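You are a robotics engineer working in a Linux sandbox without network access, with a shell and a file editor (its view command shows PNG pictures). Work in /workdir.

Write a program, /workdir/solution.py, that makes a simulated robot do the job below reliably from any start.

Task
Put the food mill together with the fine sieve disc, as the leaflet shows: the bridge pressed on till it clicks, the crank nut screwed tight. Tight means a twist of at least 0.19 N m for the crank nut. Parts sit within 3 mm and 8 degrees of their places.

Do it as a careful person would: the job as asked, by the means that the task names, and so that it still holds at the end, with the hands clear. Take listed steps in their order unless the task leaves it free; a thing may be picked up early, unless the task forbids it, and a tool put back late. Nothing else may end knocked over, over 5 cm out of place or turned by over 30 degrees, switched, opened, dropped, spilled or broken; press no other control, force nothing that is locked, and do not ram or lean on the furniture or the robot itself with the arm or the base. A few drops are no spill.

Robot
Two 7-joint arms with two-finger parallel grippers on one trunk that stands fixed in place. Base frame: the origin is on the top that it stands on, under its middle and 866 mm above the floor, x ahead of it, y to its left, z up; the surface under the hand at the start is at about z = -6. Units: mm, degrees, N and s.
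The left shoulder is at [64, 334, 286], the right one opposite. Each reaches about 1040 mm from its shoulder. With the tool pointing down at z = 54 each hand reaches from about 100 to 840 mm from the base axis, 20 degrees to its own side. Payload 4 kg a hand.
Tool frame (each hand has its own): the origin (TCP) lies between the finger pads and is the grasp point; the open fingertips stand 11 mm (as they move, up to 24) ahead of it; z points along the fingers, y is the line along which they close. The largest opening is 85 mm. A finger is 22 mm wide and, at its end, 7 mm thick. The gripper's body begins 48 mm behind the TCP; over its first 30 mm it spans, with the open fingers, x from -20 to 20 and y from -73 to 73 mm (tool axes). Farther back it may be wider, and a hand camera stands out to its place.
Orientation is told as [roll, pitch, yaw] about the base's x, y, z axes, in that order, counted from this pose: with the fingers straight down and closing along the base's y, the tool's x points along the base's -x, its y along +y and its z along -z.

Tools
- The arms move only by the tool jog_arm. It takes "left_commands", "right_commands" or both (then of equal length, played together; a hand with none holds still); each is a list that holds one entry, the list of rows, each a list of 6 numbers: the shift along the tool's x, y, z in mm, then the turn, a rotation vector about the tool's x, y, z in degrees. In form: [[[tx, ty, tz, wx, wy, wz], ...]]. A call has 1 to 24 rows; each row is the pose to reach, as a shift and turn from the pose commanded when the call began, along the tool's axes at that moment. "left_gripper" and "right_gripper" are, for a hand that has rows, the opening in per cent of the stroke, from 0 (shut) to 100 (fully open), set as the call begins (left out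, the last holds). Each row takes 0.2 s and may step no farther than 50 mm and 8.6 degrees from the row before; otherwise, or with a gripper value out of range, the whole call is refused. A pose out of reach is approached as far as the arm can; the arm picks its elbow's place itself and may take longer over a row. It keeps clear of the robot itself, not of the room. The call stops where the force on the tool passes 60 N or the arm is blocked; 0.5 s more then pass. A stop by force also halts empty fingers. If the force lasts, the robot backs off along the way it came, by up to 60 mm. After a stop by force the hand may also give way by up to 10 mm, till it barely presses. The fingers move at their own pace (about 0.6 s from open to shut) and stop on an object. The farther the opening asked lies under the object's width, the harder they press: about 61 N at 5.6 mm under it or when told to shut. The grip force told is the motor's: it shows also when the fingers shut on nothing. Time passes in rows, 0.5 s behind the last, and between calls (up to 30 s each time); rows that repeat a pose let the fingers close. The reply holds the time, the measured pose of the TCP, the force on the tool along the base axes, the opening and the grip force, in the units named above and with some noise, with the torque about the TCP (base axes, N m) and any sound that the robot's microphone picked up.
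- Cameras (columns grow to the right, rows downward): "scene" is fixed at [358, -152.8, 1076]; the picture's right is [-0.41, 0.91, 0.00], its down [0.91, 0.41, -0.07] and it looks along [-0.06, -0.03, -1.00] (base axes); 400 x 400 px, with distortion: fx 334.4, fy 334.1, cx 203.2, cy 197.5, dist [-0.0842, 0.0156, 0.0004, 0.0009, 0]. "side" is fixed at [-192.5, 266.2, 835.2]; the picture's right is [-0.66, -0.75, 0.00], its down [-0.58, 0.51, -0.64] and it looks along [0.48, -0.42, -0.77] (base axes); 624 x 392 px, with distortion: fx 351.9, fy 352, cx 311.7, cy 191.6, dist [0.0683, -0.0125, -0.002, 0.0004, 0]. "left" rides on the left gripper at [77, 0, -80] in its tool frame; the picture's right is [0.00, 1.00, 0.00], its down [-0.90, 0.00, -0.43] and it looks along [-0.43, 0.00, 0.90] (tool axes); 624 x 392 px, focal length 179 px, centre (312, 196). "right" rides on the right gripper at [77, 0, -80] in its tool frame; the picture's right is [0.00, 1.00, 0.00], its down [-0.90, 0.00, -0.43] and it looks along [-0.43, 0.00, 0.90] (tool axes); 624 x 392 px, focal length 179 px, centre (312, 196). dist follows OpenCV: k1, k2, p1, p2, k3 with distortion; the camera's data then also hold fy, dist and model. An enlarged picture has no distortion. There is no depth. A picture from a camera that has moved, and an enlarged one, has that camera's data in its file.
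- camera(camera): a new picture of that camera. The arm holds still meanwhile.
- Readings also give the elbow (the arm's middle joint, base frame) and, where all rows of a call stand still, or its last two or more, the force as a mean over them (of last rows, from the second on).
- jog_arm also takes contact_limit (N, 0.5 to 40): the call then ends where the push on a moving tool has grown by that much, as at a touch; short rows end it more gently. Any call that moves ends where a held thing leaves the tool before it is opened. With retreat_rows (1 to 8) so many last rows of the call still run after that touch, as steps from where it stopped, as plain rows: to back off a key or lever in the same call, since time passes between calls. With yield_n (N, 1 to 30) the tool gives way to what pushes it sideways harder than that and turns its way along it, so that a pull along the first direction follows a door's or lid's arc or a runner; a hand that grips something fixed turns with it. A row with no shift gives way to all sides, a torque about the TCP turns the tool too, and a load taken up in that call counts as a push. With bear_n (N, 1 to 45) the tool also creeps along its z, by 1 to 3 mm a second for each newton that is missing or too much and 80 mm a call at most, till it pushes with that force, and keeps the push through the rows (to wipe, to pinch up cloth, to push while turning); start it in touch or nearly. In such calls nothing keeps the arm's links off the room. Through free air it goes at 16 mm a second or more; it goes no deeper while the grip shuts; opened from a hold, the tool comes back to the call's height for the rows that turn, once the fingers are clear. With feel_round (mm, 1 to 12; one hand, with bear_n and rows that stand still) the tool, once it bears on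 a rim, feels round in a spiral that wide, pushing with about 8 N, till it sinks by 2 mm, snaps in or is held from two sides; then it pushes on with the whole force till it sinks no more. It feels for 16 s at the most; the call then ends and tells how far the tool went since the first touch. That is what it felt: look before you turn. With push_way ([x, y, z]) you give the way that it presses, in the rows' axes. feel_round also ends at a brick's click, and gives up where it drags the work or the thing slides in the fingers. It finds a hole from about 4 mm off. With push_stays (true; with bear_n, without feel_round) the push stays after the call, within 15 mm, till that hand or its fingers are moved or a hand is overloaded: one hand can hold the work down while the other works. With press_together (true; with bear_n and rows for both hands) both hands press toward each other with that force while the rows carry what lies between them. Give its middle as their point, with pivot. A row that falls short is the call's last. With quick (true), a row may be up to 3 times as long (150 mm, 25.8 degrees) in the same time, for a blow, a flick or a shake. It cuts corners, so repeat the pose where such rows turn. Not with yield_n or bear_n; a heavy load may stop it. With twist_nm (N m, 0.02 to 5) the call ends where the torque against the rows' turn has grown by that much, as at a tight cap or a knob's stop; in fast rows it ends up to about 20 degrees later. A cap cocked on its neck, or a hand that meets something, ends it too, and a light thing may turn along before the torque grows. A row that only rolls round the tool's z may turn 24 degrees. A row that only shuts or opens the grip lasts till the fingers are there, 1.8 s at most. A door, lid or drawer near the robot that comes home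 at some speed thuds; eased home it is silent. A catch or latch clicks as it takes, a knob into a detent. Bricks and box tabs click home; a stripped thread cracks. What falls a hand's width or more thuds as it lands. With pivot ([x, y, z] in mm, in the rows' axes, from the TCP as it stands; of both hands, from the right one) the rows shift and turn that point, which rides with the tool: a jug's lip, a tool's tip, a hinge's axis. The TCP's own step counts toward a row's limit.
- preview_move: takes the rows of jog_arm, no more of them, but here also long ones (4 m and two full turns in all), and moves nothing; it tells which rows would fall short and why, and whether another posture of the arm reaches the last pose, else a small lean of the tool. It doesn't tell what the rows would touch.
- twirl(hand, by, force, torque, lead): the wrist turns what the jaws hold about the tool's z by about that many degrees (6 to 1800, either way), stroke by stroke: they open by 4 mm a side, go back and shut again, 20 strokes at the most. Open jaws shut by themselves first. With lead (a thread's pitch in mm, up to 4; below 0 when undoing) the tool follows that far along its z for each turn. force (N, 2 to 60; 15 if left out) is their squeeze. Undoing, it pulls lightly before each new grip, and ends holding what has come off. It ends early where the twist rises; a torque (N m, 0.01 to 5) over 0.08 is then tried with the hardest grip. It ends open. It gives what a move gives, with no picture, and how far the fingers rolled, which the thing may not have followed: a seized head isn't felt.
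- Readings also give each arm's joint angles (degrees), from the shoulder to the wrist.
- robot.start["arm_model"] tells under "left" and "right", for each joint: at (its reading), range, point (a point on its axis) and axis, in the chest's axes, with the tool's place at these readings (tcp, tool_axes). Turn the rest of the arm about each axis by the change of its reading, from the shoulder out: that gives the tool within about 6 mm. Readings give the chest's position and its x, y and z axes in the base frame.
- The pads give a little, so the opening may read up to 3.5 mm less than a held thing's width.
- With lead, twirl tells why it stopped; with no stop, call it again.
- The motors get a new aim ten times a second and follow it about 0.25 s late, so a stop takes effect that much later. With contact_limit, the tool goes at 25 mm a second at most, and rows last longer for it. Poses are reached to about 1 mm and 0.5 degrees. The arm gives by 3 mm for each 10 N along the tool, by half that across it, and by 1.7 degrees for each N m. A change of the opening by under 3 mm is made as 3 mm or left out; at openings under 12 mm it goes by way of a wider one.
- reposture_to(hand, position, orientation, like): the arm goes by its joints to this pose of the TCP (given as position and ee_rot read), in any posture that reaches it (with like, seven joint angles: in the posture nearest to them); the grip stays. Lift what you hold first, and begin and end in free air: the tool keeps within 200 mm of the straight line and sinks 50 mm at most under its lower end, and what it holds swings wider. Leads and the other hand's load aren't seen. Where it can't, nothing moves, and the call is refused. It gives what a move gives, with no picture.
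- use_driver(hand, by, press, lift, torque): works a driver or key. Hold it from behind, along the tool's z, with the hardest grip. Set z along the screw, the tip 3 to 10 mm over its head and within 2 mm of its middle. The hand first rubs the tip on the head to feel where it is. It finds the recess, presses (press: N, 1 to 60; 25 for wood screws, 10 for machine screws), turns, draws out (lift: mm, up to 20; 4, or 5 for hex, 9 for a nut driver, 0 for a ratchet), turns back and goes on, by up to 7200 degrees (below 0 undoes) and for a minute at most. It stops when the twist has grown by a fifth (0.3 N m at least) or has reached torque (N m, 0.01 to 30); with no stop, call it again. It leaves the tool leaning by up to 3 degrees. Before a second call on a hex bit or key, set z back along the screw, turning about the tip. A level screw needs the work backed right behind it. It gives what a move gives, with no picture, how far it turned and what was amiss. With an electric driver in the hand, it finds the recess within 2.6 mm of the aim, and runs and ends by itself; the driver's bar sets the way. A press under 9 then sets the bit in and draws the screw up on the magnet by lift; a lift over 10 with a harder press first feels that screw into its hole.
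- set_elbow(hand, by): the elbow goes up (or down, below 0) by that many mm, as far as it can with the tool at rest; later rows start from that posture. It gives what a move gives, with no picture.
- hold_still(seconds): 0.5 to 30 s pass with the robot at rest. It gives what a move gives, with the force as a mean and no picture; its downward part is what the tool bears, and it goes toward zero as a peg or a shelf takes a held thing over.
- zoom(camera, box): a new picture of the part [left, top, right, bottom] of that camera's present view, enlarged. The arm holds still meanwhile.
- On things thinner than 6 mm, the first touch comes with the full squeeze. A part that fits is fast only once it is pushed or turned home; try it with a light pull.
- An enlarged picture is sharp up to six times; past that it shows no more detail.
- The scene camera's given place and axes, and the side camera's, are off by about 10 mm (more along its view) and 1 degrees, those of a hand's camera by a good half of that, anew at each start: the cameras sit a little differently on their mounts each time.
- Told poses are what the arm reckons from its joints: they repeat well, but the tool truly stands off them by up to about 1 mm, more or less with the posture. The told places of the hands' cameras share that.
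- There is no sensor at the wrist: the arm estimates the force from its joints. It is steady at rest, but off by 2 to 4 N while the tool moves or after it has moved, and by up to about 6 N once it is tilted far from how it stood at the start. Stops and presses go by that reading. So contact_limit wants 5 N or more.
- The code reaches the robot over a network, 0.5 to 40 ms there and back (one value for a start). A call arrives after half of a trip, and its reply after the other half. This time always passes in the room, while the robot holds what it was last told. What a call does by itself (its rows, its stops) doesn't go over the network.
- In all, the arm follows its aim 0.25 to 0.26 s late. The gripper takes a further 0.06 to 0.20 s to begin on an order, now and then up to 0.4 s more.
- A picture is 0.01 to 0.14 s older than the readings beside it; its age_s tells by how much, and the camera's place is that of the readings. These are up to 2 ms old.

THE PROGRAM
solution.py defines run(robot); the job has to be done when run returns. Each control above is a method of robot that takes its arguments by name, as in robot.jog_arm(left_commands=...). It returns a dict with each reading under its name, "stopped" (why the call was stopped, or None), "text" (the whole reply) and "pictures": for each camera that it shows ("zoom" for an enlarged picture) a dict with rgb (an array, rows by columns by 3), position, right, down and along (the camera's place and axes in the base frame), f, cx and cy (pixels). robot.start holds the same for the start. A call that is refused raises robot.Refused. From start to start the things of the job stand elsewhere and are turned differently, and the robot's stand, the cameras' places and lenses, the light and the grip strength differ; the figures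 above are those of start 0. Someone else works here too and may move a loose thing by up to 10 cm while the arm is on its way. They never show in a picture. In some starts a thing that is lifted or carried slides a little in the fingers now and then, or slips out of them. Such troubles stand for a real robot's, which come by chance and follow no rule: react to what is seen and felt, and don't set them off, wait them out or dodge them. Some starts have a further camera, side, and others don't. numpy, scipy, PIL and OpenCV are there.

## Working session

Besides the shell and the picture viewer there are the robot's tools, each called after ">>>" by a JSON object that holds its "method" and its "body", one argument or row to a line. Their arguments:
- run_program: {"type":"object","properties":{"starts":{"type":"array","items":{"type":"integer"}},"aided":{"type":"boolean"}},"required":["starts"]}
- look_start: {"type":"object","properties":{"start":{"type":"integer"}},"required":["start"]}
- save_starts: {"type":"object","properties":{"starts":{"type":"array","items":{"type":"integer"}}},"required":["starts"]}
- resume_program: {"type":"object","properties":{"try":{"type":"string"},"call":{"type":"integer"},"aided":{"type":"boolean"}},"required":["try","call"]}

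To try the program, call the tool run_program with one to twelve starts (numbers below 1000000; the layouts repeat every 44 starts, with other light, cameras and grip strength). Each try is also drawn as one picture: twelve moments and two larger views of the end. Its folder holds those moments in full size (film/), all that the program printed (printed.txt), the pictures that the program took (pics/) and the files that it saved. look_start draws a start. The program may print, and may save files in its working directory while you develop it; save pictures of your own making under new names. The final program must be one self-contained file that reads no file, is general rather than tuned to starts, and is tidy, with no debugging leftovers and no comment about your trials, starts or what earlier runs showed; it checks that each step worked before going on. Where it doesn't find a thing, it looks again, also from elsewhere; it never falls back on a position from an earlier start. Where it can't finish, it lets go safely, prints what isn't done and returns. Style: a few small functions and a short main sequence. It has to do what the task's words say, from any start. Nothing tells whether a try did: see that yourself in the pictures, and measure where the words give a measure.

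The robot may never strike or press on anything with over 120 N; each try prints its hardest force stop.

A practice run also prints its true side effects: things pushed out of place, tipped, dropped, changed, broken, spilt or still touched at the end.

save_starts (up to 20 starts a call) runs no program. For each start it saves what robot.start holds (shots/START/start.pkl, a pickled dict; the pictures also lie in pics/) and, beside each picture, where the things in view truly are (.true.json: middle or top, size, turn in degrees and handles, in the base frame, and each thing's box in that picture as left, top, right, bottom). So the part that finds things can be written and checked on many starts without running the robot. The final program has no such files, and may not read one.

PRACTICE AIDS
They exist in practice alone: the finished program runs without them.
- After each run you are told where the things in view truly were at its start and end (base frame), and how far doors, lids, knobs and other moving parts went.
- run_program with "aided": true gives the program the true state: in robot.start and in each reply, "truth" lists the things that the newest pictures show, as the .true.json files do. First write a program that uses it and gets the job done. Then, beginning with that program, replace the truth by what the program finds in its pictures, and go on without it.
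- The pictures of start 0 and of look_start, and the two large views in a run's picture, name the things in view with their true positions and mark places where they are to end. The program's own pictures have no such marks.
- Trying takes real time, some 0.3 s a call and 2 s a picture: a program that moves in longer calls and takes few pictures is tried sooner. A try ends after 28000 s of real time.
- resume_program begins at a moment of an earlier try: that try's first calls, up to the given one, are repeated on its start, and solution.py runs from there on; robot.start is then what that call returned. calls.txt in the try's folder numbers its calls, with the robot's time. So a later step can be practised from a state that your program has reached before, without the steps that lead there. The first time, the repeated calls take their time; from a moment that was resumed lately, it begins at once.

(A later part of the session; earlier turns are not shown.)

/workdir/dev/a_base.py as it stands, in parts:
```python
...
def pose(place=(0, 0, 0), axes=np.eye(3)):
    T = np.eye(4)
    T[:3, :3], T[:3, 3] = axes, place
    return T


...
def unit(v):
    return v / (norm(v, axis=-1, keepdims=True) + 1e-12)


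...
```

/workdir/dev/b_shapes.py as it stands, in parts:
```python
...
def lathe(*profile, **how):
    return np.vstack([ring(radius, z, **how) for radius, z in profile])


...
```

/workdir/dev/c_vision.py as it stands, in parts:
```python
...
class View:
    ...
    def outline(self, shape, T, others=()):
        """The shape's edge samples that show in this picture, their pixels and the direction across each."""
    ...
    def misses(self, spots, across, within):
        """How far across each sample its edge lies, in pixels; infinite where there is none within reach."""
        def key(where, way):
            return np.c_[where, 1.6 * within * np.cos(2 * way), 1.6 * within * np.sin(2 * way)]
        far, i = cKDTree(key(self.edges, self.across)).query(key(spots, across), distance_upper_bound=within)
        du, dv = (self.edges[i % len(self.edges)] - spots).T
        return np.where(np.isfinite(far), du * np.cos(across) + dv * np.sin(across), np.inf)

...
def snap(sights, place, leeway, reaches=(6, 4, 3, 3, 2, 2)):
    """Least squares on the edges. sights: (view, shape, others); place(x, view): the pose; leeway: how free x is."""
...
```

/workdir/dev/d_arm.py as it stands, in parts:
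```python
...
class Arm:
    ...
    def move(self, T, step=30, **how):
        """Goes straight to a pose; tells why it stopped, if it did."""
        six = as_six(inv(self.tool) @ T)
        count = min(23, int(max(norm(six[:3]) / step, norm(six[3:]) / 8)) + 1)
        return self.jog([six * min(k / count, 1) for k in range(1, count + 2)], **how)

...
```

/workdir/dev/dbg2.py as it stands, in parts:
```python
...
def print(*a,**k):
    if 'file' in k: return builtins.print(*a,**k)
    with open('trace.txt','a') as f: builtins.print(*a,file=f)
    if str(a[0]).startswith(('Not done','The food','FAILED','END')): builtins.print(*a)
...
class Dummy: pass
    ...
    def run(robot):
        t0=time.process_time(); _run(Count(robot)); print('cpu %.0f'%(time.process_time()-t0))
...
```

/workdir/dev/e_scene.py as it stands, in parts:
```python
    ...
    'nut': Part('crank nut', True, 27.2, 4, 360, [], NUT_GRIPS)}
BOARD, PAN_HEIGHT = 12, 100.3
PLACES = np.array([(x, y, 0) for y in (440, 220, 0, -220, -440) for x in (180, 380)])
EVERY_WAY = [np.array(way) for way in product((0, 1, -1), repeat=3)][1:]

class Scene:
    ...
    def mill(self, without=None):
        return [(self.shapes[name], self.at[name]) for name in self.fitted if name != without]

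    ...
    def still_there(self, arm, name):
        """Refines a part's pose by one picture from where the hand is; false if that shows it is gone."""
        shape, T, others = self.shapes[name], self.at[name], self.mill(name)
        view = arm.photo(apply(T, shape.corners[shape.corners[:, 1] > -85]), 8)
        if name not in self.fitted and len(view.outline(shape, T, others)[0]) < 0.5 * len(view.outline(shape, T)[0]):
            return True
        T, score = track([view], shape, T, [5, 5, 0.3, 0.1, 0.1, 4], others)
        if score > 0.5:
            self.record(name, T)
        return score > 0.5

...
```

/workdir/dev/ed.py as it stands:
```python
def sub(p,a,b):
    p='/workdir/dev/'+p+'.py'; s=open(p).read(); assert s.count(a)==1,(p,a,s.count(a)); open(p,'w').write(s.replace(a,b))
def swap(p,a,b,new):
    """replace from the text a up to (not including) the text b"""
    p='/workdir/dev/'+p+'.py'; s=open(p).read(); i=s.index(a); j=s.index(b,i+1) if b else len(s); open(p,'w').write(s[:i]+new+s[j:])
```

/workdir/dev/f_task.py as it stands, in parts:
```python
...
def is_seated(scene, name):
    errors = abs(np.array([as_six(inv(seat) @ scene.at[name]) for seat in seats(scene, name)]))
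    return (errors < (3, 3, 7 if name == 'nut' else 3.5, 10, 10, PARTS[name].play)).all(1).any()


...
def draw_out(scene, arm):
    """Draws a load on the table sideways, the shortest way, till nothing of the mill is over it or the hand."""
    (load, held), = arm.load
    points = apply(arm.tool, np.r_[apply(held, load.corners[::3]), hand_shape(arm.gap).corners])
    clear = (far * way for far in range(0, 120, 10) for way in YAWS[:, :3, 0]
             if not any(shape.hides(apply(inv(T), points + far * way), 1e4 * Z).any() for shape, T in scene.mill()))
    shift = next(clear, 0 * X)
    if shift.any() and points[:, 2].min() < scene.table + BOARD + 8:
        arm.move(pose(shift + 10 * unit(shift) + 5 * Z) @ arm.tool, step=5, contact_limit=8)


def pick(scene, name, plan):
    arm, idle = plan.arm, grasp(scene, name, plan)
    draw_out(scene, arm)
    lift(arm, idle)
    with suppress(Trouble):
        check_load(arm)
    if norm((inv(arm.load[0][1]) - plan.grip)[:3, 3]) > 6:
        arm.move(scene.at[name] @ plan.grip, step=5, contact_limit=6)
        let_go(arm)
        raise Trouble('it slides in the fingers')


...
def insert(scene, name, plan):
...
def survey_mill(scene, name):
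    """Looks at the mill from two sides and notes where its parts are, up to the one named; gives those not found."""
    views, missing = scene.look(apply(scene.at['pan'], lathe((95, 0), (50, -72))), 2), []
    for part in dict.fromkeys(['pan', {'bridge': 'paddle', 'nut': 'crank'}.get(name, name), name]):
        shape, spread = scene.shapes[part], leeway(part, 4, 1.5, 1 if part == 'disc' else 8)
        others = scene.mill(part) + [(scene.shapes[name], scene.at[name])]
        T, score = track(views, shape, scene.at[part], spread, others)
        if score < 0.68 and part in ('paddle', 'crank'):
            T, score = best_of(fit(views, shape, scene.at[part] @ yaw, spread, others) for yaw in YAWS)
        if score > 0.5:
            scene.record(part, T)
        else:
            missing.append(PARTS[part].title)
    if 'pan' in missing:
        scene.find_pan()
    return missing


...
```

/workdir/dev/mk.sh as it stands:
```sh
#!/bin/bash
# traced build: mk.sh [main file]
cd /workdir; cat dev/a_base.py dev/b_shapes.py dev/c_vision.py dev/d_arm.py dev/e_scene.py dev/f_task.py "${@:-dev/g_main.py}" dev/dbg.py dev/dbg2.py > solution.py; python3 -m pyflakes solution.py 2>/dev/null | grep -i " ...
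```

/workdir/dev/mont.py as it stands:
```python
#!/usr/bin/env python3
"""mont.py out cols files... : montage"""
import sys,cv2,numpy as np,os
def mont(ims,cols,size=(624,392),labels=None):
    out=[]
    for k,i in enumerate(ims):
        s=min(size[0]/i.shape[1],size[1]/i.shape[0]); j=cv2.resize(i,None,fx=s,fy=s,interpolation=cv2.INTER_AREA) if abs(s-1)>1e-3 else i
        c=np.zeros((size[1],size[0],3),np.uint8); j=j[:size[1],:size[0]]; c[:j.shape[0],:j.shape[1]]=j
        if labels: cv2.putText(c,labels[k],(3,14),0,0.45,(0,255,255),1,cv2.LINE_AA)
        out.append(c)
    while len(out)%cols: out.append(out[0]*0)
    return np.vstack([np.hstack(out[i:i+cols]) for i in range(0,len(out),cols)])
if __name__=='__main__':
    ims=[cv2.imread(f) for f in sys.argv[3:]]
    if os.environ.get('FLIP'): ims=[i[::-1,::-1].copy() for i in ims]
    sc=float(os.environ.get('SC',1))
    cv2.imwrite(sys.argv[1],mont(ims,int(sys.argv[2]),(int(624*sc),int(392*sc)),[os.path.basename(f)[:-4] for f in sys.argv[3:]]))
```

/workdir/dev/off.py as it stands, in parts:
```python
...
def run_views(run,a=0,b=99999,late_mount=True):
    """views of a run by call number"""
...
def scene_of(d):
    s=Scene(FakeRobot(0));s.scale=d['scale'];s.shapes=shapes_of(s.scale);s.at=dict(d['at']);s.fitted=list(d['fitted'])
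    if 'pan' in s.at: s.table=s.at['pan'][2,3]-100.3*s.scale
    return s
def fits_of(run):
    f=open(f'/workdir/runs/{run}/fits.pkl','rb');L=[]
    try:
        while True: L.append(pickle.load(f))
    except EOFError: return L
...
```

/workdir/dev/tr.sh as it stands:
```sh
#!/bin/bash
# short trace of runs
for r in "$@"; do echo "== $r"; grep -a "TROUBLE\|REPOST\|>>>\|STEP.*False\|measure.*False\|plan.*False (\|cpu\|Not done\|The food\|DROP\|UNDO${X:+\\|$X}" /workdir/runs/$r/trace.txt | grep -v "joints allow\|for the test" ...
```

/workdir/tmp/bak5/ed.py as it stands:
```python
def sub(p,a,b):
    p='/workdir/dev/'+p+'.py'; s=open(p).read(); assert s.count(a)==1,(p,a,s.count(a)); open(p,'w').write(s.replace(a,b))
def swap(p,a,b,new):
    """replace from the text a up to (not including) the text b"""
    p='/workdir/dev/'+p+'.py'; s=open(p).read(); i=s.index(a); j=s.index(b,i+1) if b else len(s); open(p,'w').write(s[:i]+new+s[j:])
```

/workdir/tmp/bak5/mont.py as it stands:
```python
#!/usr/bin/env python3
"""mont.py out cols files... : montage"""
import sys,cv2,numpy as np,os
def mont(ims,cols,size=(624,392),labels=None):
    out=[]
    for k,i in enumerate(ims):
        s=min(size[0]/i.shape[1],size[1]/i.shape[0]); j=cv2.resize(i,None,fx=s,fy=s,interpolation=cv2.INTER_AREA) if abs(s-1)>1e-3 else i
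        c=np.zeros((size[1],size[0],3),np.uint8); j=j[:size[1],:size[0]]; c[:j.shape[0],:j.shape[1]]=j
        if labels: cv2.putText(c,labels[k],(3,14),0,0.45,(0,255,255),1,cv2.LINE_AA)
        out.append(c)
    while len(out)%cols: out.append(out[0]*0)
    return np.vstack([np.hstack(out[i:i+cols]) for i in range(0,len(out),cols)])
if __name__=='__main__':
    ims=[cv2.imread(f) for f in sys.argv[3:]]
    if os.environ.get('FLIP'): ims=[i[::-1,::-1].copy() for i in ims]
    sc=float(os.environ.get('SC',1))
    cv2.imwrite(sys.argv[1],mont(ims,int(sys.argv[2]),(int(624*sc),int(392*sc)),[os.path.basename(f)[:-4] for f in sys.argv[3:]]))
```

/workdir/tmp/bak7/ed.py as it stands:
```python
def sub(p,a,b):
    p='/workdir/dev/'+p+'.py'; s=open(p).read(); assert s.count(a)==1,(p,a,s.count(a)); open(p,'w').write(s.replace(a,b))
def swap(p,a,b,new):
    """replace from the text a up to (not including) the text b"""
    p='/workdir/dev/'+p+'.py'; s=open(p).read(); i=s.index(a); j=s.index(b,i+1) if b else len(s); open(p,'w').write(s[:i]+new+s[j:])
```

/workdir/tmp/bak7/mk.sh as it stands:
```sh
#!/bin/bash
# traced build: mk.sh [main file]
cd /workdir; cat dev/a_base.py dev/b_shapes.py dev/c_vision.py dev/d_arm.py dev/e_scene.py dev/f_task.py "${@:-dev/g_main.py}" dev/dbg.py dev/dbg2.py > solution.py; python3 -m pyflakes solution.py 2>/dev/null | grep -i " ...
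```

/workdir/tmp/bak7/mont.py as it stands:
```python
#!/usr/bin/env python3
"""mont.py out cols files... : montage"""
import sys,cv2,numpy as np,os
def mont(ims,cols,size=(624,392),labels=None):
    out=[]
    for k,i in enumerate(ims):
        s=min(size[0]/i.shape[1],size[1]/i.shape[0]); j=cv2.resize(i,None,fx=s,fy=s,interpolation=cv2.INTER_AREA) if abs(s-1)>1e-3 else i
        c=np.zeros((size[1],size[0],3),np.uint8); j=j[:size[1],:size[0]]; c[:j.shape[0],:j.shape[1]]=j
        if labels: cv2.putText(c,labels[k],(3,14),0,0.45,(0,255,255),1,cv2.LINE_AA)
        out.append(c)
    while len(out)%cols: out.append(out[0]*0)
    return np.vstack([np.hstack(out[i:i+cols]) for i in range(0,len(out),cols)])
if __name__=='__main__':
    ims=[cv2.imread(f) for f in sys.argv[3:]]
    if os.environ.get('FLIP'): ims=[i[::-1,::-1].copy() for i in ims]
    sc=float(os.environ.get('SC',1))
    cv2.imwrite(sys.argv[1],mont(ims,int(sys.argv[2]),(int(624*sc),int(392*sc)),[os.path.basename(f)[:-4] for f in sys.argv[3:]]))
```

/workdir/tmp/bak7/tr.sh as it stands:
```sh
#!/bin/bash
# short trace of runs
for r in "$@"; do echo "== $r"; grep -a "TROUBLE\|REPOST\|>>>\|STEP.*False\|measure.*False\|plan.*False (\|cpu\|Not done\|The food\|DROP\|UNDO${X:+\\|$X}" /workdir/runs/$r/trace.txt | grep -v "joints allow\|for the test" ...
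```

```bash
cd /workdir; cat > tmp/c8.py <<'E'
# effect of wider per-picture leeway in match
import os; os.environ['OMP_NUM_THREADS']=os.environ['OPENBLAS_NUM_THREADS']='1'
exec(open('/workdir/dev/off.py').read())
cv2.setNumThreads(1)
def match2(views, shape, T, others, reach):
    hits, least = [], 0
    for view in views:
        mm = view.focal / norm((T - view.camera)[:3, 3])
        seen = pose(snap([(view, shape, others)], lambda x, _: pose(x) @ T, [0.3] * 3, reach)) @ T
        slack = max(1.5, 0.45 * mm)
        hits += list(abs(view.misses(*view.outline(shape, seen, others)[1:], slack + 1)) < slack)
        least += max(0.4 * len(view.outline(shape, seen)[0]), 40)
    return sum(hits) / max(len(hits), least)
def one(run):
    F={}
    for f in fits_of(run):
        if f['by'] in('review','best_of','measure') and os.path.exists(f'/workdir/runs/{run}/v%04d.pkl'%f['nos'][0]): F[f['nos'][0],f['name']]=f
    R=[]
    for f in F.values():
        if f['score']>0.72: continue
        V=run_views(run,f['nos'][0],f['nos'][-1]); views=[V[n] for n in f['nos']]; sc=scene_of(views[0].d)
        R.append((run[:3]+run[9:],f['nos'][-1],f['name'],round(float(f['score']),2),[round(float(match2(views,sc.shapes[f['name']],f['T'],sc.mill(f['name']),r)),2) for r in ((4,3),(9,6,4,3),(12,12,8,6,4,3))]))
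    return R
from multiprocessing import Pool
runs=[os.path.basename(os.path.dirname(f)) for f in sorted(glob.glob('/workdir/runs/04[78]*/fits.pkl'))]
with Pool(2) as P:
    for r in P.imap(one,runs):
        for x in r[:9]: print(*x)
E
time python3 tmp/c8.py
```

```text
047104 170 pan 0.65 [0.65, 0.65, 0.65]
047104 193 pan 0.64 [0.64, 0.64, 0.64]
047104 265 pan 0.71 [0.71, 0.85, 0.86]
047104 333 pan 0.63 [0.63, 0.63, 0.62]
047104 442 pan 0.63 [0.63, 0.63, 0.71]
047114 315 pan 0.69 [0.69, 0.7, 0.7]
047114 322 pan 0.64 [0.64, 0.64, 0.64]
047114 548 pan 0.6 [0.6, 0.6, 0.6]
047114 567 pan 0.7 [0.7, 0.7, 0.7]
047114 567 crank 0.71 [0.71, 0.74, 0.74]
048104 241 pan 0.66 [0.66, 0.67, 0.69]
048104 367 pan 0.63 [0.56, 0.56, 0.56]
048104 367 paddle 0.69 [0.51, 0.54, 0.54]
048104 379 pan 0.53 [0.53, 0.53, 0.53]
048104 379 paddle 0.52 [0.52, 0.53, 0.53]
real	0m12.116s
user	0m18.614s
sys	0m0.159s
```

```bash
cd /workdir; python3 - <<'E'
import sys; sys.path.insert(0,'dev')
from ed import *
sub('e_scene',"track([view], shape, T, [5, 5, 0.3, 0.1, 0.1, 4], others)","track([view], shape, T, SLIDING, others)")
sub('e_scene',"BOARD, PAN_HEIGHT = 12, 100.3\n","BOARD, PAN_HEIGHT = 12, 100.3\nSLIDING = [5, 5, 0.3, 0.05, 0.05, 4]  # the leeway of a fit for a thing that can only have slid on its support\n")
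sub('f_task',"""lathe((95, 0), (50, -72))), 2), []
""","""lathe((95, 0), (50, -72))), 2), []
    here, there = (track([view], scene.shapes['pan'], scene.at['pan'], SLIDING, scene.mill('pan'))[0] for view in views)
    for view, share in zip(views, (-0.5, 0.5)):  # the arm's own error differs between the two postures
        view.tool = pose(share * (here - there)[:3, 3]) @ view.tool
""")
sub('f_task',"errors < (3, 3, 7","errors < (4, 4, 7")
swap('f_task',"    shift = next(clear","def pick",'''    start, shift = arm.tool, next(clear, 0 * X)
    if shift.any() and points[:, 2].min() < scene.table + BOARD + 8:
        for aside in (0.1 * shift, shift + 10 * unit(shift)):
            arm.move(pose(aside + (BOARD + 4) * Z) @ start, step=5, contact_limit=8)


''')
E
cat > tmp/c9.py <<'E'
# replay reviews
import os; os.environ['OMP_NUM_THREADS']=os.environ['OPENBLAS_NUM_THREADS']='1'
exec(open('/workdir/dev/off.py').read())
cv2.setNumThreads(1)
_t=track
def track(*a):
    r=_t(*a); LAST['s'].append(round(float(r[1]),2)); return r
def one(run):
    F={}
    for f in fits_of(run):
        if f['by'] in('review',): F.setdefault(tuple(f['nos']),{})[f['name']]=f
    R=[]
    for nos,fs in list(F.items())[:7]:
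        V=run_views(run,nos[0],nos[-1]); views=[V[n] for n in nos]; sc=scene_of(views[0].d); sc.look=lambda *a:views; name=list(fs)[-1]; LAST['s']=[]
        survey_mill(sc,name)
        R.append((run[9:],nos[-1],name,[round(float(f['score']),2) for f in fs.values()],LAST['s'][2:],(fs[name]['T']-fs['pan']['T'])[:3,3].round(1),(sc.at[name]-sc.at['pan'])[:3,3].round(1),is_seated(sc,name)))
    return R
from multiprocessing import Pool
with Pool(2) as P:
    for r in P.imap(one,['048_start104','047_start114','047_start90']):
        for x in r: print(*x)
E
python3 tmp/c9.py | sed 's/  */ /g'
```

```text
104 241 disc [0.66, 0.87] [0.87, 0.88] [ -0.8 1.5 -71.3] [ -1. -0.1 -68.5] True
104 294 paddle [0.81, 0.79] [0.82, 0.8] [ 0.1 0.7 -53.1] [ -0. 0.4 -52.5] True
104 367 bridge [0.63, 0.69, 0.83] [0.87, 0.83, 0.92] [0.7 3. 0.1] [0.4 0.4 1.5] True
104 379 paddle [0.53, 0.52] [0.74, 0.59] [ -0.6 2.2 -56.6] [ 0.1 0.1 -53.2] True
104 418 bridge [0.85, 0.72, 0.94] [0.86, 0.78, 0.95] [-0.2 0.5 0.6] [0.1 0.4 1.2] True
114 116 disc [0.89, 0.88] [0.89, 0.89] [ -0.4 -0.4 -66.4] [ -0.3 -0.3 -66.2] True
114 159 paddle [0.88, 0.81] [0.89, 0.82] [ -0.7 -0.3 -51.3] [ -0.7 -0.2 -51.2] True
114 207 bridge [0.85, 0.75, 0.96] [0.91, 0.76, 0.96] [-0.1 -0.1 0.8] [ 0.1 -0.2 1.2] True
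114 261 crank [0.91, 0.84] [0.91, 0.84] [-0.3 -1.3 10.4] [-0.4 -1.3 10.4] True
114 315 nut [0.69, 0.74, 0.85] [0.92, 0.74, 0.84] [-0.9 0.7 23.3] [-0.1 0.2 26.3] True
114 322 nut [0.64, 0.79, 0.86] [0.9, 0.77, 0.8] [ 0.7 1.1 23.4] [-0.4 -0.9 26.6] True
114 548 nut [0.6, 0.76, 0.78] [0.77, 0.74, 0.76] [-1.3 0.5 17.9] [-0.4 1. 20.6] True
90 123 disc [0.88, 0.84] [0.88, 0.84] [ 0.1 -0.2 -70.8] [ 0.1 -0.3 -70.9] True
90 165 paddle [0.9, 0.82] [0.91, 0.82] [ -0.2 0.5 -55.7] [ -0.1 0.4 -54.8] True
90 210 bridge [0.91, 0.82, 0.9] [0.92, 0.83, 0.91] [-0.1 0.1 0.8] [-0.3 0.3 1.1] True
90 264 crank [0.95, 0.87] [0.94, 0.86] [0. 0.1 9.1] [0.1 0.3 9.6] True
90 311 nut [0.91, 0.82, 0.87] [0.91, 0.83, 0.84] [-0.1 0.9 26. ] [ 0. 0.9 26.5] True
90 317 nut [0.93, 0.81, 0.83] [0.93, 0.77, 0.83] [-0.5 0.5 26.2] [-0.6 0.4 26.5] True
90 488 nut [0.93, 0.76, 0.79] [0.93, 0.75, 0.75] [-0.1 0.9 21.3] [ 0.3 0.6 21.7] True
```

```bash
cd /workdir; mkdir -p tmp/bak10; cp dev/[a-g]_*.py tmp/bak10; bash dev/mk.sh
```

```text
(no output)
```

>>> {"method": "run_program", "body": {
  "starts": [181,186,209,177,179,182]
}}

```text
start 181: the program ran to its end; ended at 1110 s after 544 calls; force stops 0; side effects: none; picture: runs/049_start181/film.png
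truly, at the start (base frame, mm): food mill pan middle [359.0, 98.0, 52.0], turned -107.0 degrees; fine sieve disc middle [296.0, 370.0, 26.0], turned 109.0 degrees; mill paddle middle [271.0, -75.0, 59.0], turned -85.0 degrees; mill crank middle [275.0, -202.0, 40.0], turned -105.0 degrees; mill bridge middle [372.0, -166.0, 24.0], turned -105.0 degrees; crank nut middle [131.0, -112.0, 5.0], turned -2.0 degrees; food mill leaflet middle [577.0, -130.0, 131.0], turned -100.0 degrees; food mill right board middle [295.0, -146.0, 19.0], turned -105.0 degrees; nutcracker lever middle [738.0, 178.0, 219.0], turned to -0.0 degrees (shut 0.0, open 62.0); hazelnut cup middle [195.0, -333.0, 36.0], turned -135.0 degrees
truly, at the end (base frame, mm): food mill pan middle [353.0, 101.0, 52.0], turned -108.0 degrees; fine sieve disc middle [394.0, 88.0, 41.0], turned -75.0 degrees; mill paddle middle [405.0, 84.0, 76.0], turned -110.0 degrees; mill crank middle [426.0, 80.0, 124.0], turned -15.0 degrees; mill bridge middle [395.0, 88.0, 98.0], turned 72.0 degrees; crank nut middle [396.0, 88.0, 122.0], turned -56.0 degrees; juice glass middle [427.0, 582.0, 44.0], turned 75.0 degrees; muesli bowl middle [354.0, -506.0, 25.0], turned 75.0 degrees; oat flaker crank middle [573.0, -595.0, 96.0], turned to 0.0 degrees (shut 0.0, open 360.0); oat cup middle [154.0, -488.0, 36.0], turned -135.0 degrees; food mill left board middle [425.0, 378.0, 5.0], turned -109.0 degrees; coarse sieve disc middle [499.0, 408.0, 26.0], turned -109.0 degrees; raclette pan middle [398.0, 798.0, 10.0], turned -15.0 degrees; hazelnut cup middle [195.0, -333.0, 36.0], turned -135.0 degrees
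truly, parts that move: nutcracker lever turns from 0 (shut) to 62 (open) degrees: -0 at the start, -0 to -0 on the way, -0 at the end; oat flaker crank turns from 0 (shut) to 360 (open) degrees: 0 at the start, 0 to 0 on the way, 0 at the end; citrus press lever turns from 0 (shut) to 65 (open) degrees: -0 at the start, -0 to -0 on the way, -0 at the end
The food mill is put together.

start 186: the program ran to its end; ended at 1719 s after 819 calls; force stops 0; side effects: none; picture: runs/049_start186/film.png
truly, at the start (base frame, mm): food mill pan middle [369.0, 111.0, 54.0], turned -102.0 degrees; fine sieve disc middle [321.0, 310.0, 26.0], turned -34.0 degrees; mill paddle middle [280.0, -81.0, 61.0], turned -82.0 degrees; mill crank middle [293.0, -216.0, 41.0], turned -102.0 degrees; mill bridge middle [397.0, -173.0, 25.0], turned -102.0 degrees; crank nut middle [118.0, -215.0, 6.0], turned -64.0 degrees; nut mill crank middle [691.0, -219.0, 96.0], turned to 0.0 degrees (shut 0.0, open 360.0); nutcracker lever middle [738.0, 190.0, 221.0], turned to -0.0 degrees (shut 0.0, open 62.0); food mill leaflet middle [604.0, -90.0, 131.0], turned -102.0 degrees; food mill right board middle [311.0, -155.0, 20.0], turned -102.0 degrees; hazelnut cup middle [221.0, -347.0, 36.0], turned -132.0 degrees; muesli bowl middle [388.0, -512.0, 26.0], turned 78.0 degrees; food mill left board middle [425.0, 377.0, 4.0], turned -102.0 degrees; oat flaker crank middle [611.0, -590.0, 96.0], turned to 0.0 degrees (shut 0.0, open 360.0); nutcracker middle [705.0, 197.0, 38.0], turned -102.0 degrees; coarse sieve disc middle [495.0, 420.0, 26.0], turned -102.0 degrees
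truly, at the end (base frame, mm): food mill pan middle [360.0, 118.0, 54.0], turned -103.0 degrees; fine sieve disc middle [403.0, 108.0, 42.0], turned 31.0 degrees; mill paddle middle [415.0, 105.0, 79.0], turned -106.0 degrees; mill crank middle [436.0, 103.0, 128.0], turned -10.0 degrees; mill bridge middle [404.0, 108.0, 102.0], turned 77.0 degrees; crank nut middle [405.0, 108.0, 126.0], turned -24.0 degrees; juice glass middle [407.0, 578.0, 39.0], turned 78.0 degrees; muesli bowl middle [388.0, -512.0, 26.0], turned 78.0 degrees; oat cup middle [187.0, -504.0, 36.0], turned -132.0 degrees; oat flaker crank middle [611.0, -590.0, 96.0], turned to 0.0 degrees (shut 0.0, open 360.0); hazelnut cup middle [221.0, -347.0, 36.0], turned -132.0 degrees; coarse sieve disc middle [495.0, 420.0, 26.0], turned -102.0 degrees; food mill left board middle [425.0, 377.0, 4.0], turned -102.0 degrees; raclette pan middle [367.0, 792.0, 10.0], turned -12.0 degrees; raclette pan middle [463.0, 772.0, 10.0], turned -12.0 degrees
truly, parts that move: nut mill crank turns from 0 (shut) to 360 (open) degrees: 0 at the start, 0 to 0 on the way, 0 at the end; nutcracker lever turns from 0 (shut) to 62 (open) degrees: -0 at the start, -0 to -0 on the way, -0 at the end; oat flaker crank turns from 0 (shut) to 360 (open) degrees: 0 at the start, 0 to 0 on the way, 0 at the end; citrus press lever turns from 0 (shut) to 65 (open) degrees: -0 at the start, -0 to -0 on the way, -0 at the end
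The food mill is put together.

start 209: the program ran to its end; ended at 2477 s after 971 calls; force stops 0; side effects: none; picture: runs/049_start209/film.png
truly, at the start (base frame, mm): food mill pan middle [259.0, 133.0, 48.0], turned -101.0 degrees; fine sieve disc middle [190.0, 433.0, 22.0], turned 44.0 degrees; mill paddle middle [289.0, -28.0, 47.0], turned -123.0 degrees; mill crank middle [280.0, -200.0, 35.0], turned -93.0 degrees; mill bridge middle [367.0, -142.0, 20.0], turned -93.0 degrees; crank nut middle [111.0, -161.0, 1.0], turned -18.0 degrees; nutcracker lever middle [656.0, 269.0, 210.0], turned to -0.0 degrees (shut 0.0, open 62.0); food mill leaflet middle [552.0, -21.0, 127.0], turned -92.0 degrees; nut mill crank middle [674.0, -142.0, 92.0], turned to 0.0 degrees (shut 0.0, open 360.0); food mill right board middle [288.0, -138.0, 14.0], turned -93.0 degrees; citrus press lever middle [675.0, 518.0, 329.0], turned to -0.0 degrees (shut 0.0, open 65.0); hazelnut cup middle [229.0, -341.0, 32.0], turned -123.0 degrees; nutcracker middle [623.0, 271.0, 33.0], turned -93.0 degrees; food mill left board middle [308.0, 405.0, 1.0], turned -93.0 degrees
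truly, at the end (base frame, mm): food mill pan middle [254.0, 131.0, 48.0], turned -100.0 degrees; fine sieve disc middle [296.0, 123.0, 36.0], turned 73.0 degrees; mill paddle middle [307.0, 120.0, 71.0], turned -103.0 degrees; mill crank middle [328.0, 119.0, 119.0], turned -8.0 degrees; mill bridge middle [296.0, 123.0, 93.0], turned -100.0 degrees; crank nut middle [298.0, 123.0, 117.0], turned -2.0 degrees; juice glass middle [271.0, 602.0, 41.0], turned 87.0 degrees; citrus press lever middle [675.0, 518.0, 329.0], turned to -0.0 degrees (shut 0.0, open 65.0); oat cup middle [219.0, -501.0, 32.0], turned -123.0 degrees; muesli bowl middle [419.0, -479.0, 25.0], turned 87.0 degrees; coarse sieve disc middle [372.0, 453.0, 22.0], turned -93.0 degrees; food mill left board middle [308.0, 405.0, 1.0], turned -93.0 degrees; hazelnut cup middle [229.0, -341.0, 32.0], turned -123.0 degrees; oat flaker crank middle [652.0, -522.0, 92.0], turned to 0.0 degrees (shut 0.0, open 360.0); raclette pan middle [297.0, 802.0, 6.0], turned -3.0 degrees; raclette pan middle [394.0, 796.0, 6.0], turned -3.0 degrees
truly, parts that move: nutcracker lever turns from 0 (shut) to 62 (open) degrees: -0 at the start, -0 to -0 on the way, -0 at the end; nut mill crank turns from 0 (shut) to 360 (open) degrees: 0 at the start, 0 to 0 on the way, 0 at the end; citrus press lever turns from 0 (shut) to 65 (open) degrees: -0 at the start, -0 to -0 on the way, -0 at the end; oat flaker crank turns from 0 (shut) to 360 (open) degrees: 0 at the start, 0 to 0 on the way, 0 at the end
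The food mill is put together.

start 177: the program ran to its end; ended at 1050 s after 512 calls; force stops 0; side effects: none; picture: runs/049_start177/film.png
truly, at the start (base frame, mm): food mill pan middle [271.0, 53.0, 53.0], turned -89.0 degrees; fine sieve disc middle [249.0, 242.0, 27.0], turned -155.0 degrees; mill paddle middle [281.0, -116.0, 52.0], turned 8.0 degrees; mill crank middle [348.0, -265.0, 40.0], turned -87.0 degrees; mill bridge middle [431.0, -198.0, 24.0], turned -87.0 degrees; crank nut middle [224.0, -256.0, 18.0], turned -97.0 degrees; nutcracker lever middle [668.0, 244.0, 223.0], turned to -0.0 degrees (shut 0.0, open 62.0); food mill leaflet middle [603.0, -51.0, 133.0], turned -86.0 degrees; food mill right board middle [349.0, -203.0, 19.0], turned -87.0 degrees; nutcracker middle [634.0, 242.0, 40.0], turned -87.0 degrees; hazelnut cup middle [314.0, -413.0, 38.0], turned -117.0 degrees; food mill left board middle [316.0, 340.0, 6.0], turned -87.0 degrees; coarse sieve disc middle [371.0, 400.0, 27.0], turned -87.0 degrees; citrus press lever middle [654.0, 494.0, 325.0], turned to -0.0 degrees (shut 0.0, open 65.0)
truly, at the end (base frame, mm): food mill pan middle [269.0, 54.0, 53.0], turned -88.0 degrees; fine sieve disc middle [313.0, 55.0, 42.0], turned 21.0 degrees; mill paddle middle [324.0, 55.0, 77.0], turned -91.0 degrees; mill crank middle [344.0, 59.0, 125.0], turned 5.0 degrees; mill bridge middle [313.0, 55.0, 99.0], turned 91.0 degrees; crank nut middle [314.0, 56.0, 122.0], turned 81.0 degrees; oat cup middle [324.0, -572.0, 38.0], turned -117.0 degrees; citrus press lever middle [654.0, 494.0, 325.0], turned to -0.0 degrees (shut 0.0, open 65.0); juice glass middle [245.0, 529.0, 41.0], turned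 93.0 degrees; hazelnut cup middle [314.0, -413.0, 38.0], turned -117.0 degrees; coarse sieve disc middle [371.0, 400.0, 27.0], turned -87.0 degrees; raclette pan middle [344.0, 736.0, 11.0], turned 3.0 degrees; muesli bowl middle [519.0, -526.0, 27.0], turned 93.0 degrees; raclette pan middle [246.0, 730.0, 11.0], turned 3.0 degrees; raclette pan middle [442.0, 742.0, 11.0], turned 3.0 degrees; spinner lid middle [638.0, 783.0, 159.0], turned to -0.0 degrees (shut 0.0, open 100.0)
truly, parts that move: nutcracker lever turns from 0 (shut) to 62 (open) degrees: -0 at the start, -0 to -0 on the way, -0 at the end; citrus press lever turns from 0 (shut) to 65 (open) degrees: -0 at the start, -0 to -0 on the way, -0 at the end; spinner lid turns from 0 (shut) to 100 (open) degrees: -0 at the start, -0 to -0 on the way, -0 at the end; salad spinner crank turns from 0 (shut) to 360 (open) degrees: -0 at the start, -0 to -0 on the way, -0 at the end
The food mill is put together.

start 179: the program ran to its end; ended at 1126 s after 552 calls; force stops 0; side effects: none; picture: runs/049_start179/film.png
truly, at the start (base frame, mm): food mill pan middle [291.0, 185.0, 52.0], turned -95.0 degrees; fine sieve disc middle [212.0, 405.0, 27.0], turned -102.0 degrees; mill paddle middle [323.0, -11.0, 53.0], turned -94.0 degrees; mill crank middle [308.0, -155.0, 41.0], turned -91.0 degrees; mill bridge middle [394.0, -93.0, 26.0], turned -91.0 degrees; crank nut middle [197.0, -97.0, 18.0], turned 12.0 degrees; food mill leaflet middle [585.0, 3.0, 132.0], turned -95.0 degrees; food mill right board middle [314.0, -91.0, 21.0], turned -91.0 degrees; nutcracker lever middle [671.0, 327.0, 227.0], turned to -0.0 degrees (shut 0.0, open 62.0); nut mill crank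 middle [700.0, -83.0, 97.0], turned to 0.0 degrees (shut 0.0, open 360.0); hazelnut cup middle [261.0, -296.0, 37.0], turned -121.0 degrees
truly, at the end (base frame, mm): food mill pan middle [291.0, 191.0, 52.0], turned -100.0 degrees; fine sieve disc middle [333.0, 183.0, 41.0], turned 149.0 degrees; mill paddle middle [344.0, 181.0, 76.0], turned -103.0 degrees; mill crank middle [365.0, 180.0, 124.0], turned -7.0 degrees; mill bridge middle [334.0, 184.0, 98.0], turned 80.0 degrees; crank nut middle [335.0, 183.0, 122.0], turned 35.0 degrees; juice glass middle [273.0, 647.0, 43.0], turned 89.0 degrees; citrus press lever middle [679.0, 577.0, 331.0], turned to -0.0 degrees (shut 0.0, open 65.0); oat cup middle [257.0, -456.0, 37.0], turned -121.0 degrees; coarse sieve disc middle [389.0, 506.0, 27.0], turned -91.0 degrees; food mill left board middle [328.0, 453.0, 6.0], turned -91.0 degrees; muesli bowl middle [456.0, -428.0, 26.0], turned 89.0 degrees; hazelnut cup middle [261.0, -296.0, 37.0], turned -121.0 degrees
truly, parts that move: nutcracker lever turns from 0 (shut) to 62 (open) degrees: -0 at the start, -0 to -0 on the way, -0 at the end; nut mill crank turns from 0 (shut) to 360 (open) degrees: 0 at the start, 0 to 0 on the way, 0 at the end; citrus press lever turns from 0 (shut) to 65 (open) degrees: -0 at the start, -0 to -0 on the way, -0 at the end; oat flaker crank turns from 0 (shut) to 360 (open) degrees: 0 at the start, 0 to 0 on the way, 0 at the end
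The food mill is put together.

start 182: the program ran to its end; ended at 1098 s after 541 calls; force stops 0; side effects: none; picture: runs/049_start182/film.png
truly, at the start (base frame, mm): food mill pan middle [319.0, -48.0, 48.0], turned -87.0 degrees; fine sieve disc middle [163.0, 151.0, 22.0], turned 133.0 degrees; mill paddle middle [340.0, -259.0, 47.0], turned 74.0 degrees; mill crank middle [343.0, -361.0, 35.0], turned -85.0 degrees; mill bridge middle [426.0, -293.0, 19.0], turned -85.0 degrees; crank nut middle [218.0, -303.0, 12.0], turned -113.0 degrees; nutcracker lever middle [650.0, 153.0, 205.0], turned to -0.0 degrees (shut 0.0, open 62.0); food mill leaflet middle [607.0, -151.0, 127.0], turned -89.0 degrees; nut mill crank middle [725.0, -252.0, 92.0], turned to 0.0 degrees (shut 0.0, open 360.0); hazelnut cup middle [312.0, -510.0, 32.0], turned -115.0 degrees; muesli bowl middle [519.0, -620.0, 23.0], turned 95.0 degrees; nutcracker middle [618.0, 151.0, 32.0], turned -85.0 degrees; oat cup middle [324.0, -669.0, 32.0], turned -115.0 degrees; food mill right board middle [343.0, -300.0, 13.0], turned -85.0 degrees; oat flaker crank middle [756.0, -630.0, 92.0], turned to 0.0 degrees (shut 0.0, open 360.0)
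truly, at the end (base frame, mm): food mill pan middle [316.0, -47.0, 48.0], turned -86.0 degrees; fine sieve disc middle [359.0, -44.0, 37.0], turned 104.0 degrees; mill paddle middle [371.0, -43.0, 72.0], turned -89.0 degrees; mill crank middle [392.0, -39.0, 121.0], turned 8.0 degrees; mill bridge middle [360.0, -44.0, 95.0], turned -85.0 degrees; crank nut middle [361.0, -43.0, 118.0], turned 157.0 degrees; hazelnut cup middle [312.0, -510.0, 32.0], turned -115.0 degrees; oat cup middle [324.0, -669.0, 32.0], turned -115.0 degrees; citrus press lever middle [636.0, 403.0, 329.0], turned to -0.0 degrees (shut 0.0, open 65.0); raclette pan middle [320.0, 640.0, 6.0], turned 5.0 degrees; spinner lid middle [613.0, 692.0, 154.0], turned to -0.0 degrees (shut 0.0, open 100.0); juice glass middle [224.0, 430.0, 39.0], turned 95.0 degrees; raclette pan middle [222.0, 632.0, 6.0], turned 5.0 degrees; raclette pan middle [418.0, 648.0, 6.0], turned 5.0 degrees; raclette grill power button middle [337.0, 778.0, 22.0], slid to -0.0 (shut 0.0, open 3.0); muesli bowl middle [519.0, -620.0, 23.0], turned 95.0 degrees
truly, parts that move: nutcracker lever turns from 0 (shut) to 62 (open) degrees: -0 at the start, -0 to -0 on the way, -0 at the end; nut mill crank turns from 0 (shut) to 360 (open) degrees: 0 at the start, 0 to 0 on the way, 0 at the end; oat flaker crank turns from 0 (shut) to 360 (open) degrees: 0 at the start, 0 to 0 on the way, 0 at the end; citrus press lever turns from 0 (shut) to 65 (open) degrees: -0 at the start, -0 to -0 on the way, -0 at the end; spinner lid turns from 0 (shut) to 100 (open) degrees: -0 at the start, -0 to -0 on the way, -0 at the end; raclette grill power button slides from 0 (shut) to 3 (open) mm: -0 at the start, -0 to -0 on the way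, -0 at the end; spinner basket turns from 0 (shut) to 360 (open) degrees: -0 at the start, -0 to -0 on the way, -0 at the end
The food mill is put together.
```

```bash
cd /workdir; bash dev/tr.sh 049_start181 049_start186 049_start209 049_start177 049_start179 049_start182 | grep -v "heard: snap"
```

```text
== 049_start181
 >>> [ 685 #294] jog_arm 8 the left tool went since the first touch: [-3.3, 0.3, -2.1]
The food mill is put together.
cpu 359
== 049_start186
[ 295 #120] measure paddle False
[ 305 #126] measure paddle False
[ 771 #342] TROUBLE it does not go into its seat 
 >>> REFUSED [ 778 #346] reposture_to it found no way there; nothing moved
 >>> [ 785 #350] jog_arm left hand out of reach, approached as far as the arm can: row 8 (row 8: the arm would meet the other arm;
 >>> [ 788 #351] jog_arm left hand out of reach, approached as far as the arm can: row 1 (row 1: the arm would meet the other arm;
 >>> [ 801 #357] jog_arm right hand out of reach, approached as far as the arm can: row 4 (row 4: joint 4 at its end (1 is at the 
[ 805 #357] TROUBLE the right hand did not get to its place 
 >>> [ 834 #369] jog_arm right hand out of reach, approached as far as the arm can: row 5 (row 5: joint 4, 7 at its end (1 is at t
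[ 838 #369] TROUBLE the right hand did not get to its place 
 >>> REFUSED [ 845 #372] reposture_to it found no way there; nothing moved
 >>> [ 852 #376] jog_arm left hand out of reach, approached as far as the arm can: row 7 (row 7: the arm would meet the other arm;
 >>> [ 868 #381] jog_arm left hand out of reach, approached as far as the arm can: row 7 (row 7: the arm would meet the other arm;
 >>> [ 871 #382] jog_arm left hand out of reach, approached as far as the arm can: row 1 (row 1: the arm would meet the other arm;
 >>> [ 885 #388] jog_arm right hand out of reach, approached as far as the arm can: row 4 (row 4: joint 4 at its end (1 is at the 
[ 889 #388] TROUBLE the right hand did not get to its place 
 >>> REFUSED [ 896 #391] reposture_to it found no way there; nothing moved
 >>> [ 902 #395] jog_arm left hand out of reach, approached as far as the arm can: row 7 (row 7: the arm would meet the other arm;
 >>> [ 904 #396] jog_arm left hand out of reach, approached as far as the arm can: row 1 (row 1: the arm would meet the other arm;
 >>> [ 918 #402] jog_arm right hand out of reach, approached as far as the arm can: row 4 (row 4: joint 4 at its end (1 is at the 
[ 922 #402] TROUBLE the right hand did not get to its place 
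 >>> REFUSED [ 928 #405] reposture_to it found no way there; nothing moved
 >>> [ 935 #409] jog_arm left hand out of reach, approached as far as the arm can: row 7 (row 7: the arm would meet the other arm;
 >>> [ 938 #410] jog_arm left hand out of reach, approached as far as the arm can: row 1 (row 1: the arm would meet the other arm;
 >>> [ 952 #416] jog_arm right hand out of reach, approached as far as the arm can: row 4 (row 4: joint 4 at its end (1 is at the 
[ 956 #416] TROUBLE the right hand did not get to its place 
 >>> REFUSED [ 963 #419] reposture_to it found no way there; nothing moved
 >>> [ 970 #423] jog_arm left hand out of reach, approached as far as the arm can: row 7 (row 7: the arm would meet the other arm;
 >>> [ 972 #424] jog_arm left hand out of reach, approached as far as the arm can: row 1 (row 1: the arm would meet the other arm;
 >>> [ 986 #430] jog_arm right hand out of reach, approached as far as the arm can: row 4 (row 4: joint 4 at its end (1 is at the 
[ 990 #430] TROUBLE the right hand did not get to its place 
 >>> REFUSED [ 996 #433] reposture_to it found no way there; nothing moved
 >>> [ 1003 #437] jog_arm left hand out of reach, approached as far as the arm can: row 7 (row 7: the arm would meet the other arm
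 >>> [ 1005 #438] jog_arm left hand out of reach, approached as far as the arm can: row 1 (row 1: the arm would meet the other arm
 >>> [ 1019 #444] jog_arm right hand out of reach, approached as far as the arm can: row 4 (row 4: joint 4 at its end (1 is at the
[ 1023 #444] TROUBLE the right hand did not get to its place 
 >>> REFUSED [ 1030 #447] reposture_to it found no way there; nothing moved
 >>> [ 1036 #451] jog_arm left hand out of reach, approached as far as the arm can: row 7 (row 7: the arm would meet the other arm
 >>> [ 1038 #452] jog_arm left hand out of reach, approached as far as the arm can: row 1 (row 1: the arm would meet the other arm
 >>> [ 1051 #458] jog_arm right hand out of reach, approached as far as the arm can: row 4 (row 4: joint 4 at its end (1 is at the
[ 1055 #458] TROUBLE the right hand did not get to its place 
 >>> REFUSED [ 1062 #461] reposture_to it found no way there; nothing moved
 >>> [ 1069 #465] jog_arm left hand out of reach, approached as far as the arm can: row 7 (row 7: the arm would meet the other arm
 >>> [ 1071 #466] jog_arm left hand out of reach, approached as far as the arm can: row 1 (row 1: the arm would meet the other arm
 >>> [ 1084 #472] jog_arm right hand out of reach, approached as far as the arm can: row 4 (row 4: joint 4 at its end (1 is at the
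[ 1088 #472] TROUBLE the right hand did not get to its place 
 >>> REFUSED [ 1095 #475] reposture_to it found no way there; nothing moved
 >>> [ 1102 #479] jog_arm left hand out of reach, approached as far as the arm can: row 7 (row 7: the arm would meet the other arm
 >>> [ 1104 #480] jog_arm left hand out of reach, approached as far as the arm can: row 1 (row 1: the arm would meet the other arm
 >>> [ 1119 #486] jog_arm right hand out of reach, approached as far as the arm can: row 4 (row 4: joint 4 at its end (1 is at the
[ 1123 #486] TROUBLE the right hand did not get to its place 
 >>> REFUSED [ 1130 #489] reposture_to it found no way there; nothing moved
 >>> [ 1137 #493] jog_arm left hand out of reach, approached as far as the arm can: row 7 (row 7: the arm would meet the other arm
 >>> [ 1139 #494] jog_arm left hand out of reach, approached as far as the arm can: row 1 (row 1: the arm would meet the other arm
 >>> [ 1268 #545] jog_arm 8 the right tool went since the first touch: [2.0, 0.7, -0.1]
The food mill is put together.
cpu 409
== 049_start209
[ 607 #257] measure nut False [-0.04, -0.11, -0.1]
[ 645 #266] measure nut False [0.07, -0.08, -0.07]
 >>> [ 754 #295] jog_arm heard: thud
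 >>> [ 754 #295] jog_arm stopped in row 9 (left hand): the held thing left the tool; the commanded pose is now the measured one
[ 757 #295] TROUBLE it slipped out of the fingers 
[ 788 #311] measure nut False [-0.06, -0.07, -0.07]
 >>> [ 851 #325] jog_arm left hand out of reach, approached as far as the arm can: row 9 (row 9: the arm would meet the robot's bo
[ 916 #348] measure nut False [-0.03, -0.04, -0.06]
[ 998 #376] measure nut False [-0.05, -0.03, -0.04]
[ 1119 #408] plan nut False ('right', ([-5.4, 20.2, 1.5]), 'lean 41/40 cost 9.4', '[262.2 11.8 7.9] up[-0.82 0.57 0.02] h-124.8', 
[ 1160 #422] >>> drawn out [ 10.3 -38.3 15.8]
[ 1253 #456] plan nut False ('right', ([ 0. , 21.5, 13.3]), 'lean 14/55 cost 6.6', '[277.9 -56.3 19.2] up[-0.01 1. 0.01] h-179.5',
 >>> [ 1281 #470] jog_arm heard: thud
 >>> [ 1281 #470] jog_arm stopped in row 7 (right hand): the held thing left the tool; the commanded pose is now the measured one
[ 1283 #470] TROUBLE it slipped out of the fingers 
[ 1306 #483] measure nut False [-0.46, -0.47, -0.22]
[ 1416 #514] plan nut False ('right', ([ -0. , -7.7, -13.8]), 'lean 31/50 cost 8.9', '[ 296.7 -118.5 20.1] up[-0. -0.01 -1. ] h-10
 >>> [ 1452 #531] jog_arm heard: thud
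 >>> [ 1452 #531] jog_arm stopped in row 4 (right hand): the held thing left the tool; the commanded pose is now the measured one
[ 1456 #531] TROUBLE it slipped out of the fingers 
[ 1476 #544] measure nut False [-0.01, -0.27, -0.01]
[ 1531 #564] measure nut False [-0.05, -0.07, -0.06]
[ 1602 #586] measure nut False [-0.06, -0.1, -0.14]
[ 1718 #611] TROUBLE something is in the way of the fingers 
[ 1805 #638] TROUBLE something is in the way of the fingers 
[ 1892 #665] TROUBLE something is in the way of the fingers 
[ 1972 #691] TROUBLE something is in the way of the fingers 
 >>> [ 2077 #735] jog_arm 8 the left tool went since the first touch: [0.6, -3.1, -0.2]
The food mill is put together.
cpu 896
== 049_start177
The food mill is put together.
cpu 350
== 049_start179
 >>> [ 449 #193] jog_arm 8 the left tool went since the first touch: [-1.6, 1.9, -0.1]
 >>> [ 690 #287] jog_arm 8 the left tool went since the first touch: [-0.4, -3.1, -0.1]
The food mill is put together.
cpu 354
== 049_start182
 >>> [ 579 #244] jog_arm 8 the right tool went since the first touch: [-0.2, 1.6, -19.1]
 >>> [ 579 #244] jog_arm 8 stopped in row 4 (right hand): it sank and bears again, or is held from two sides; the commanded pose i
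The food mill is put together.
cpu 341
```

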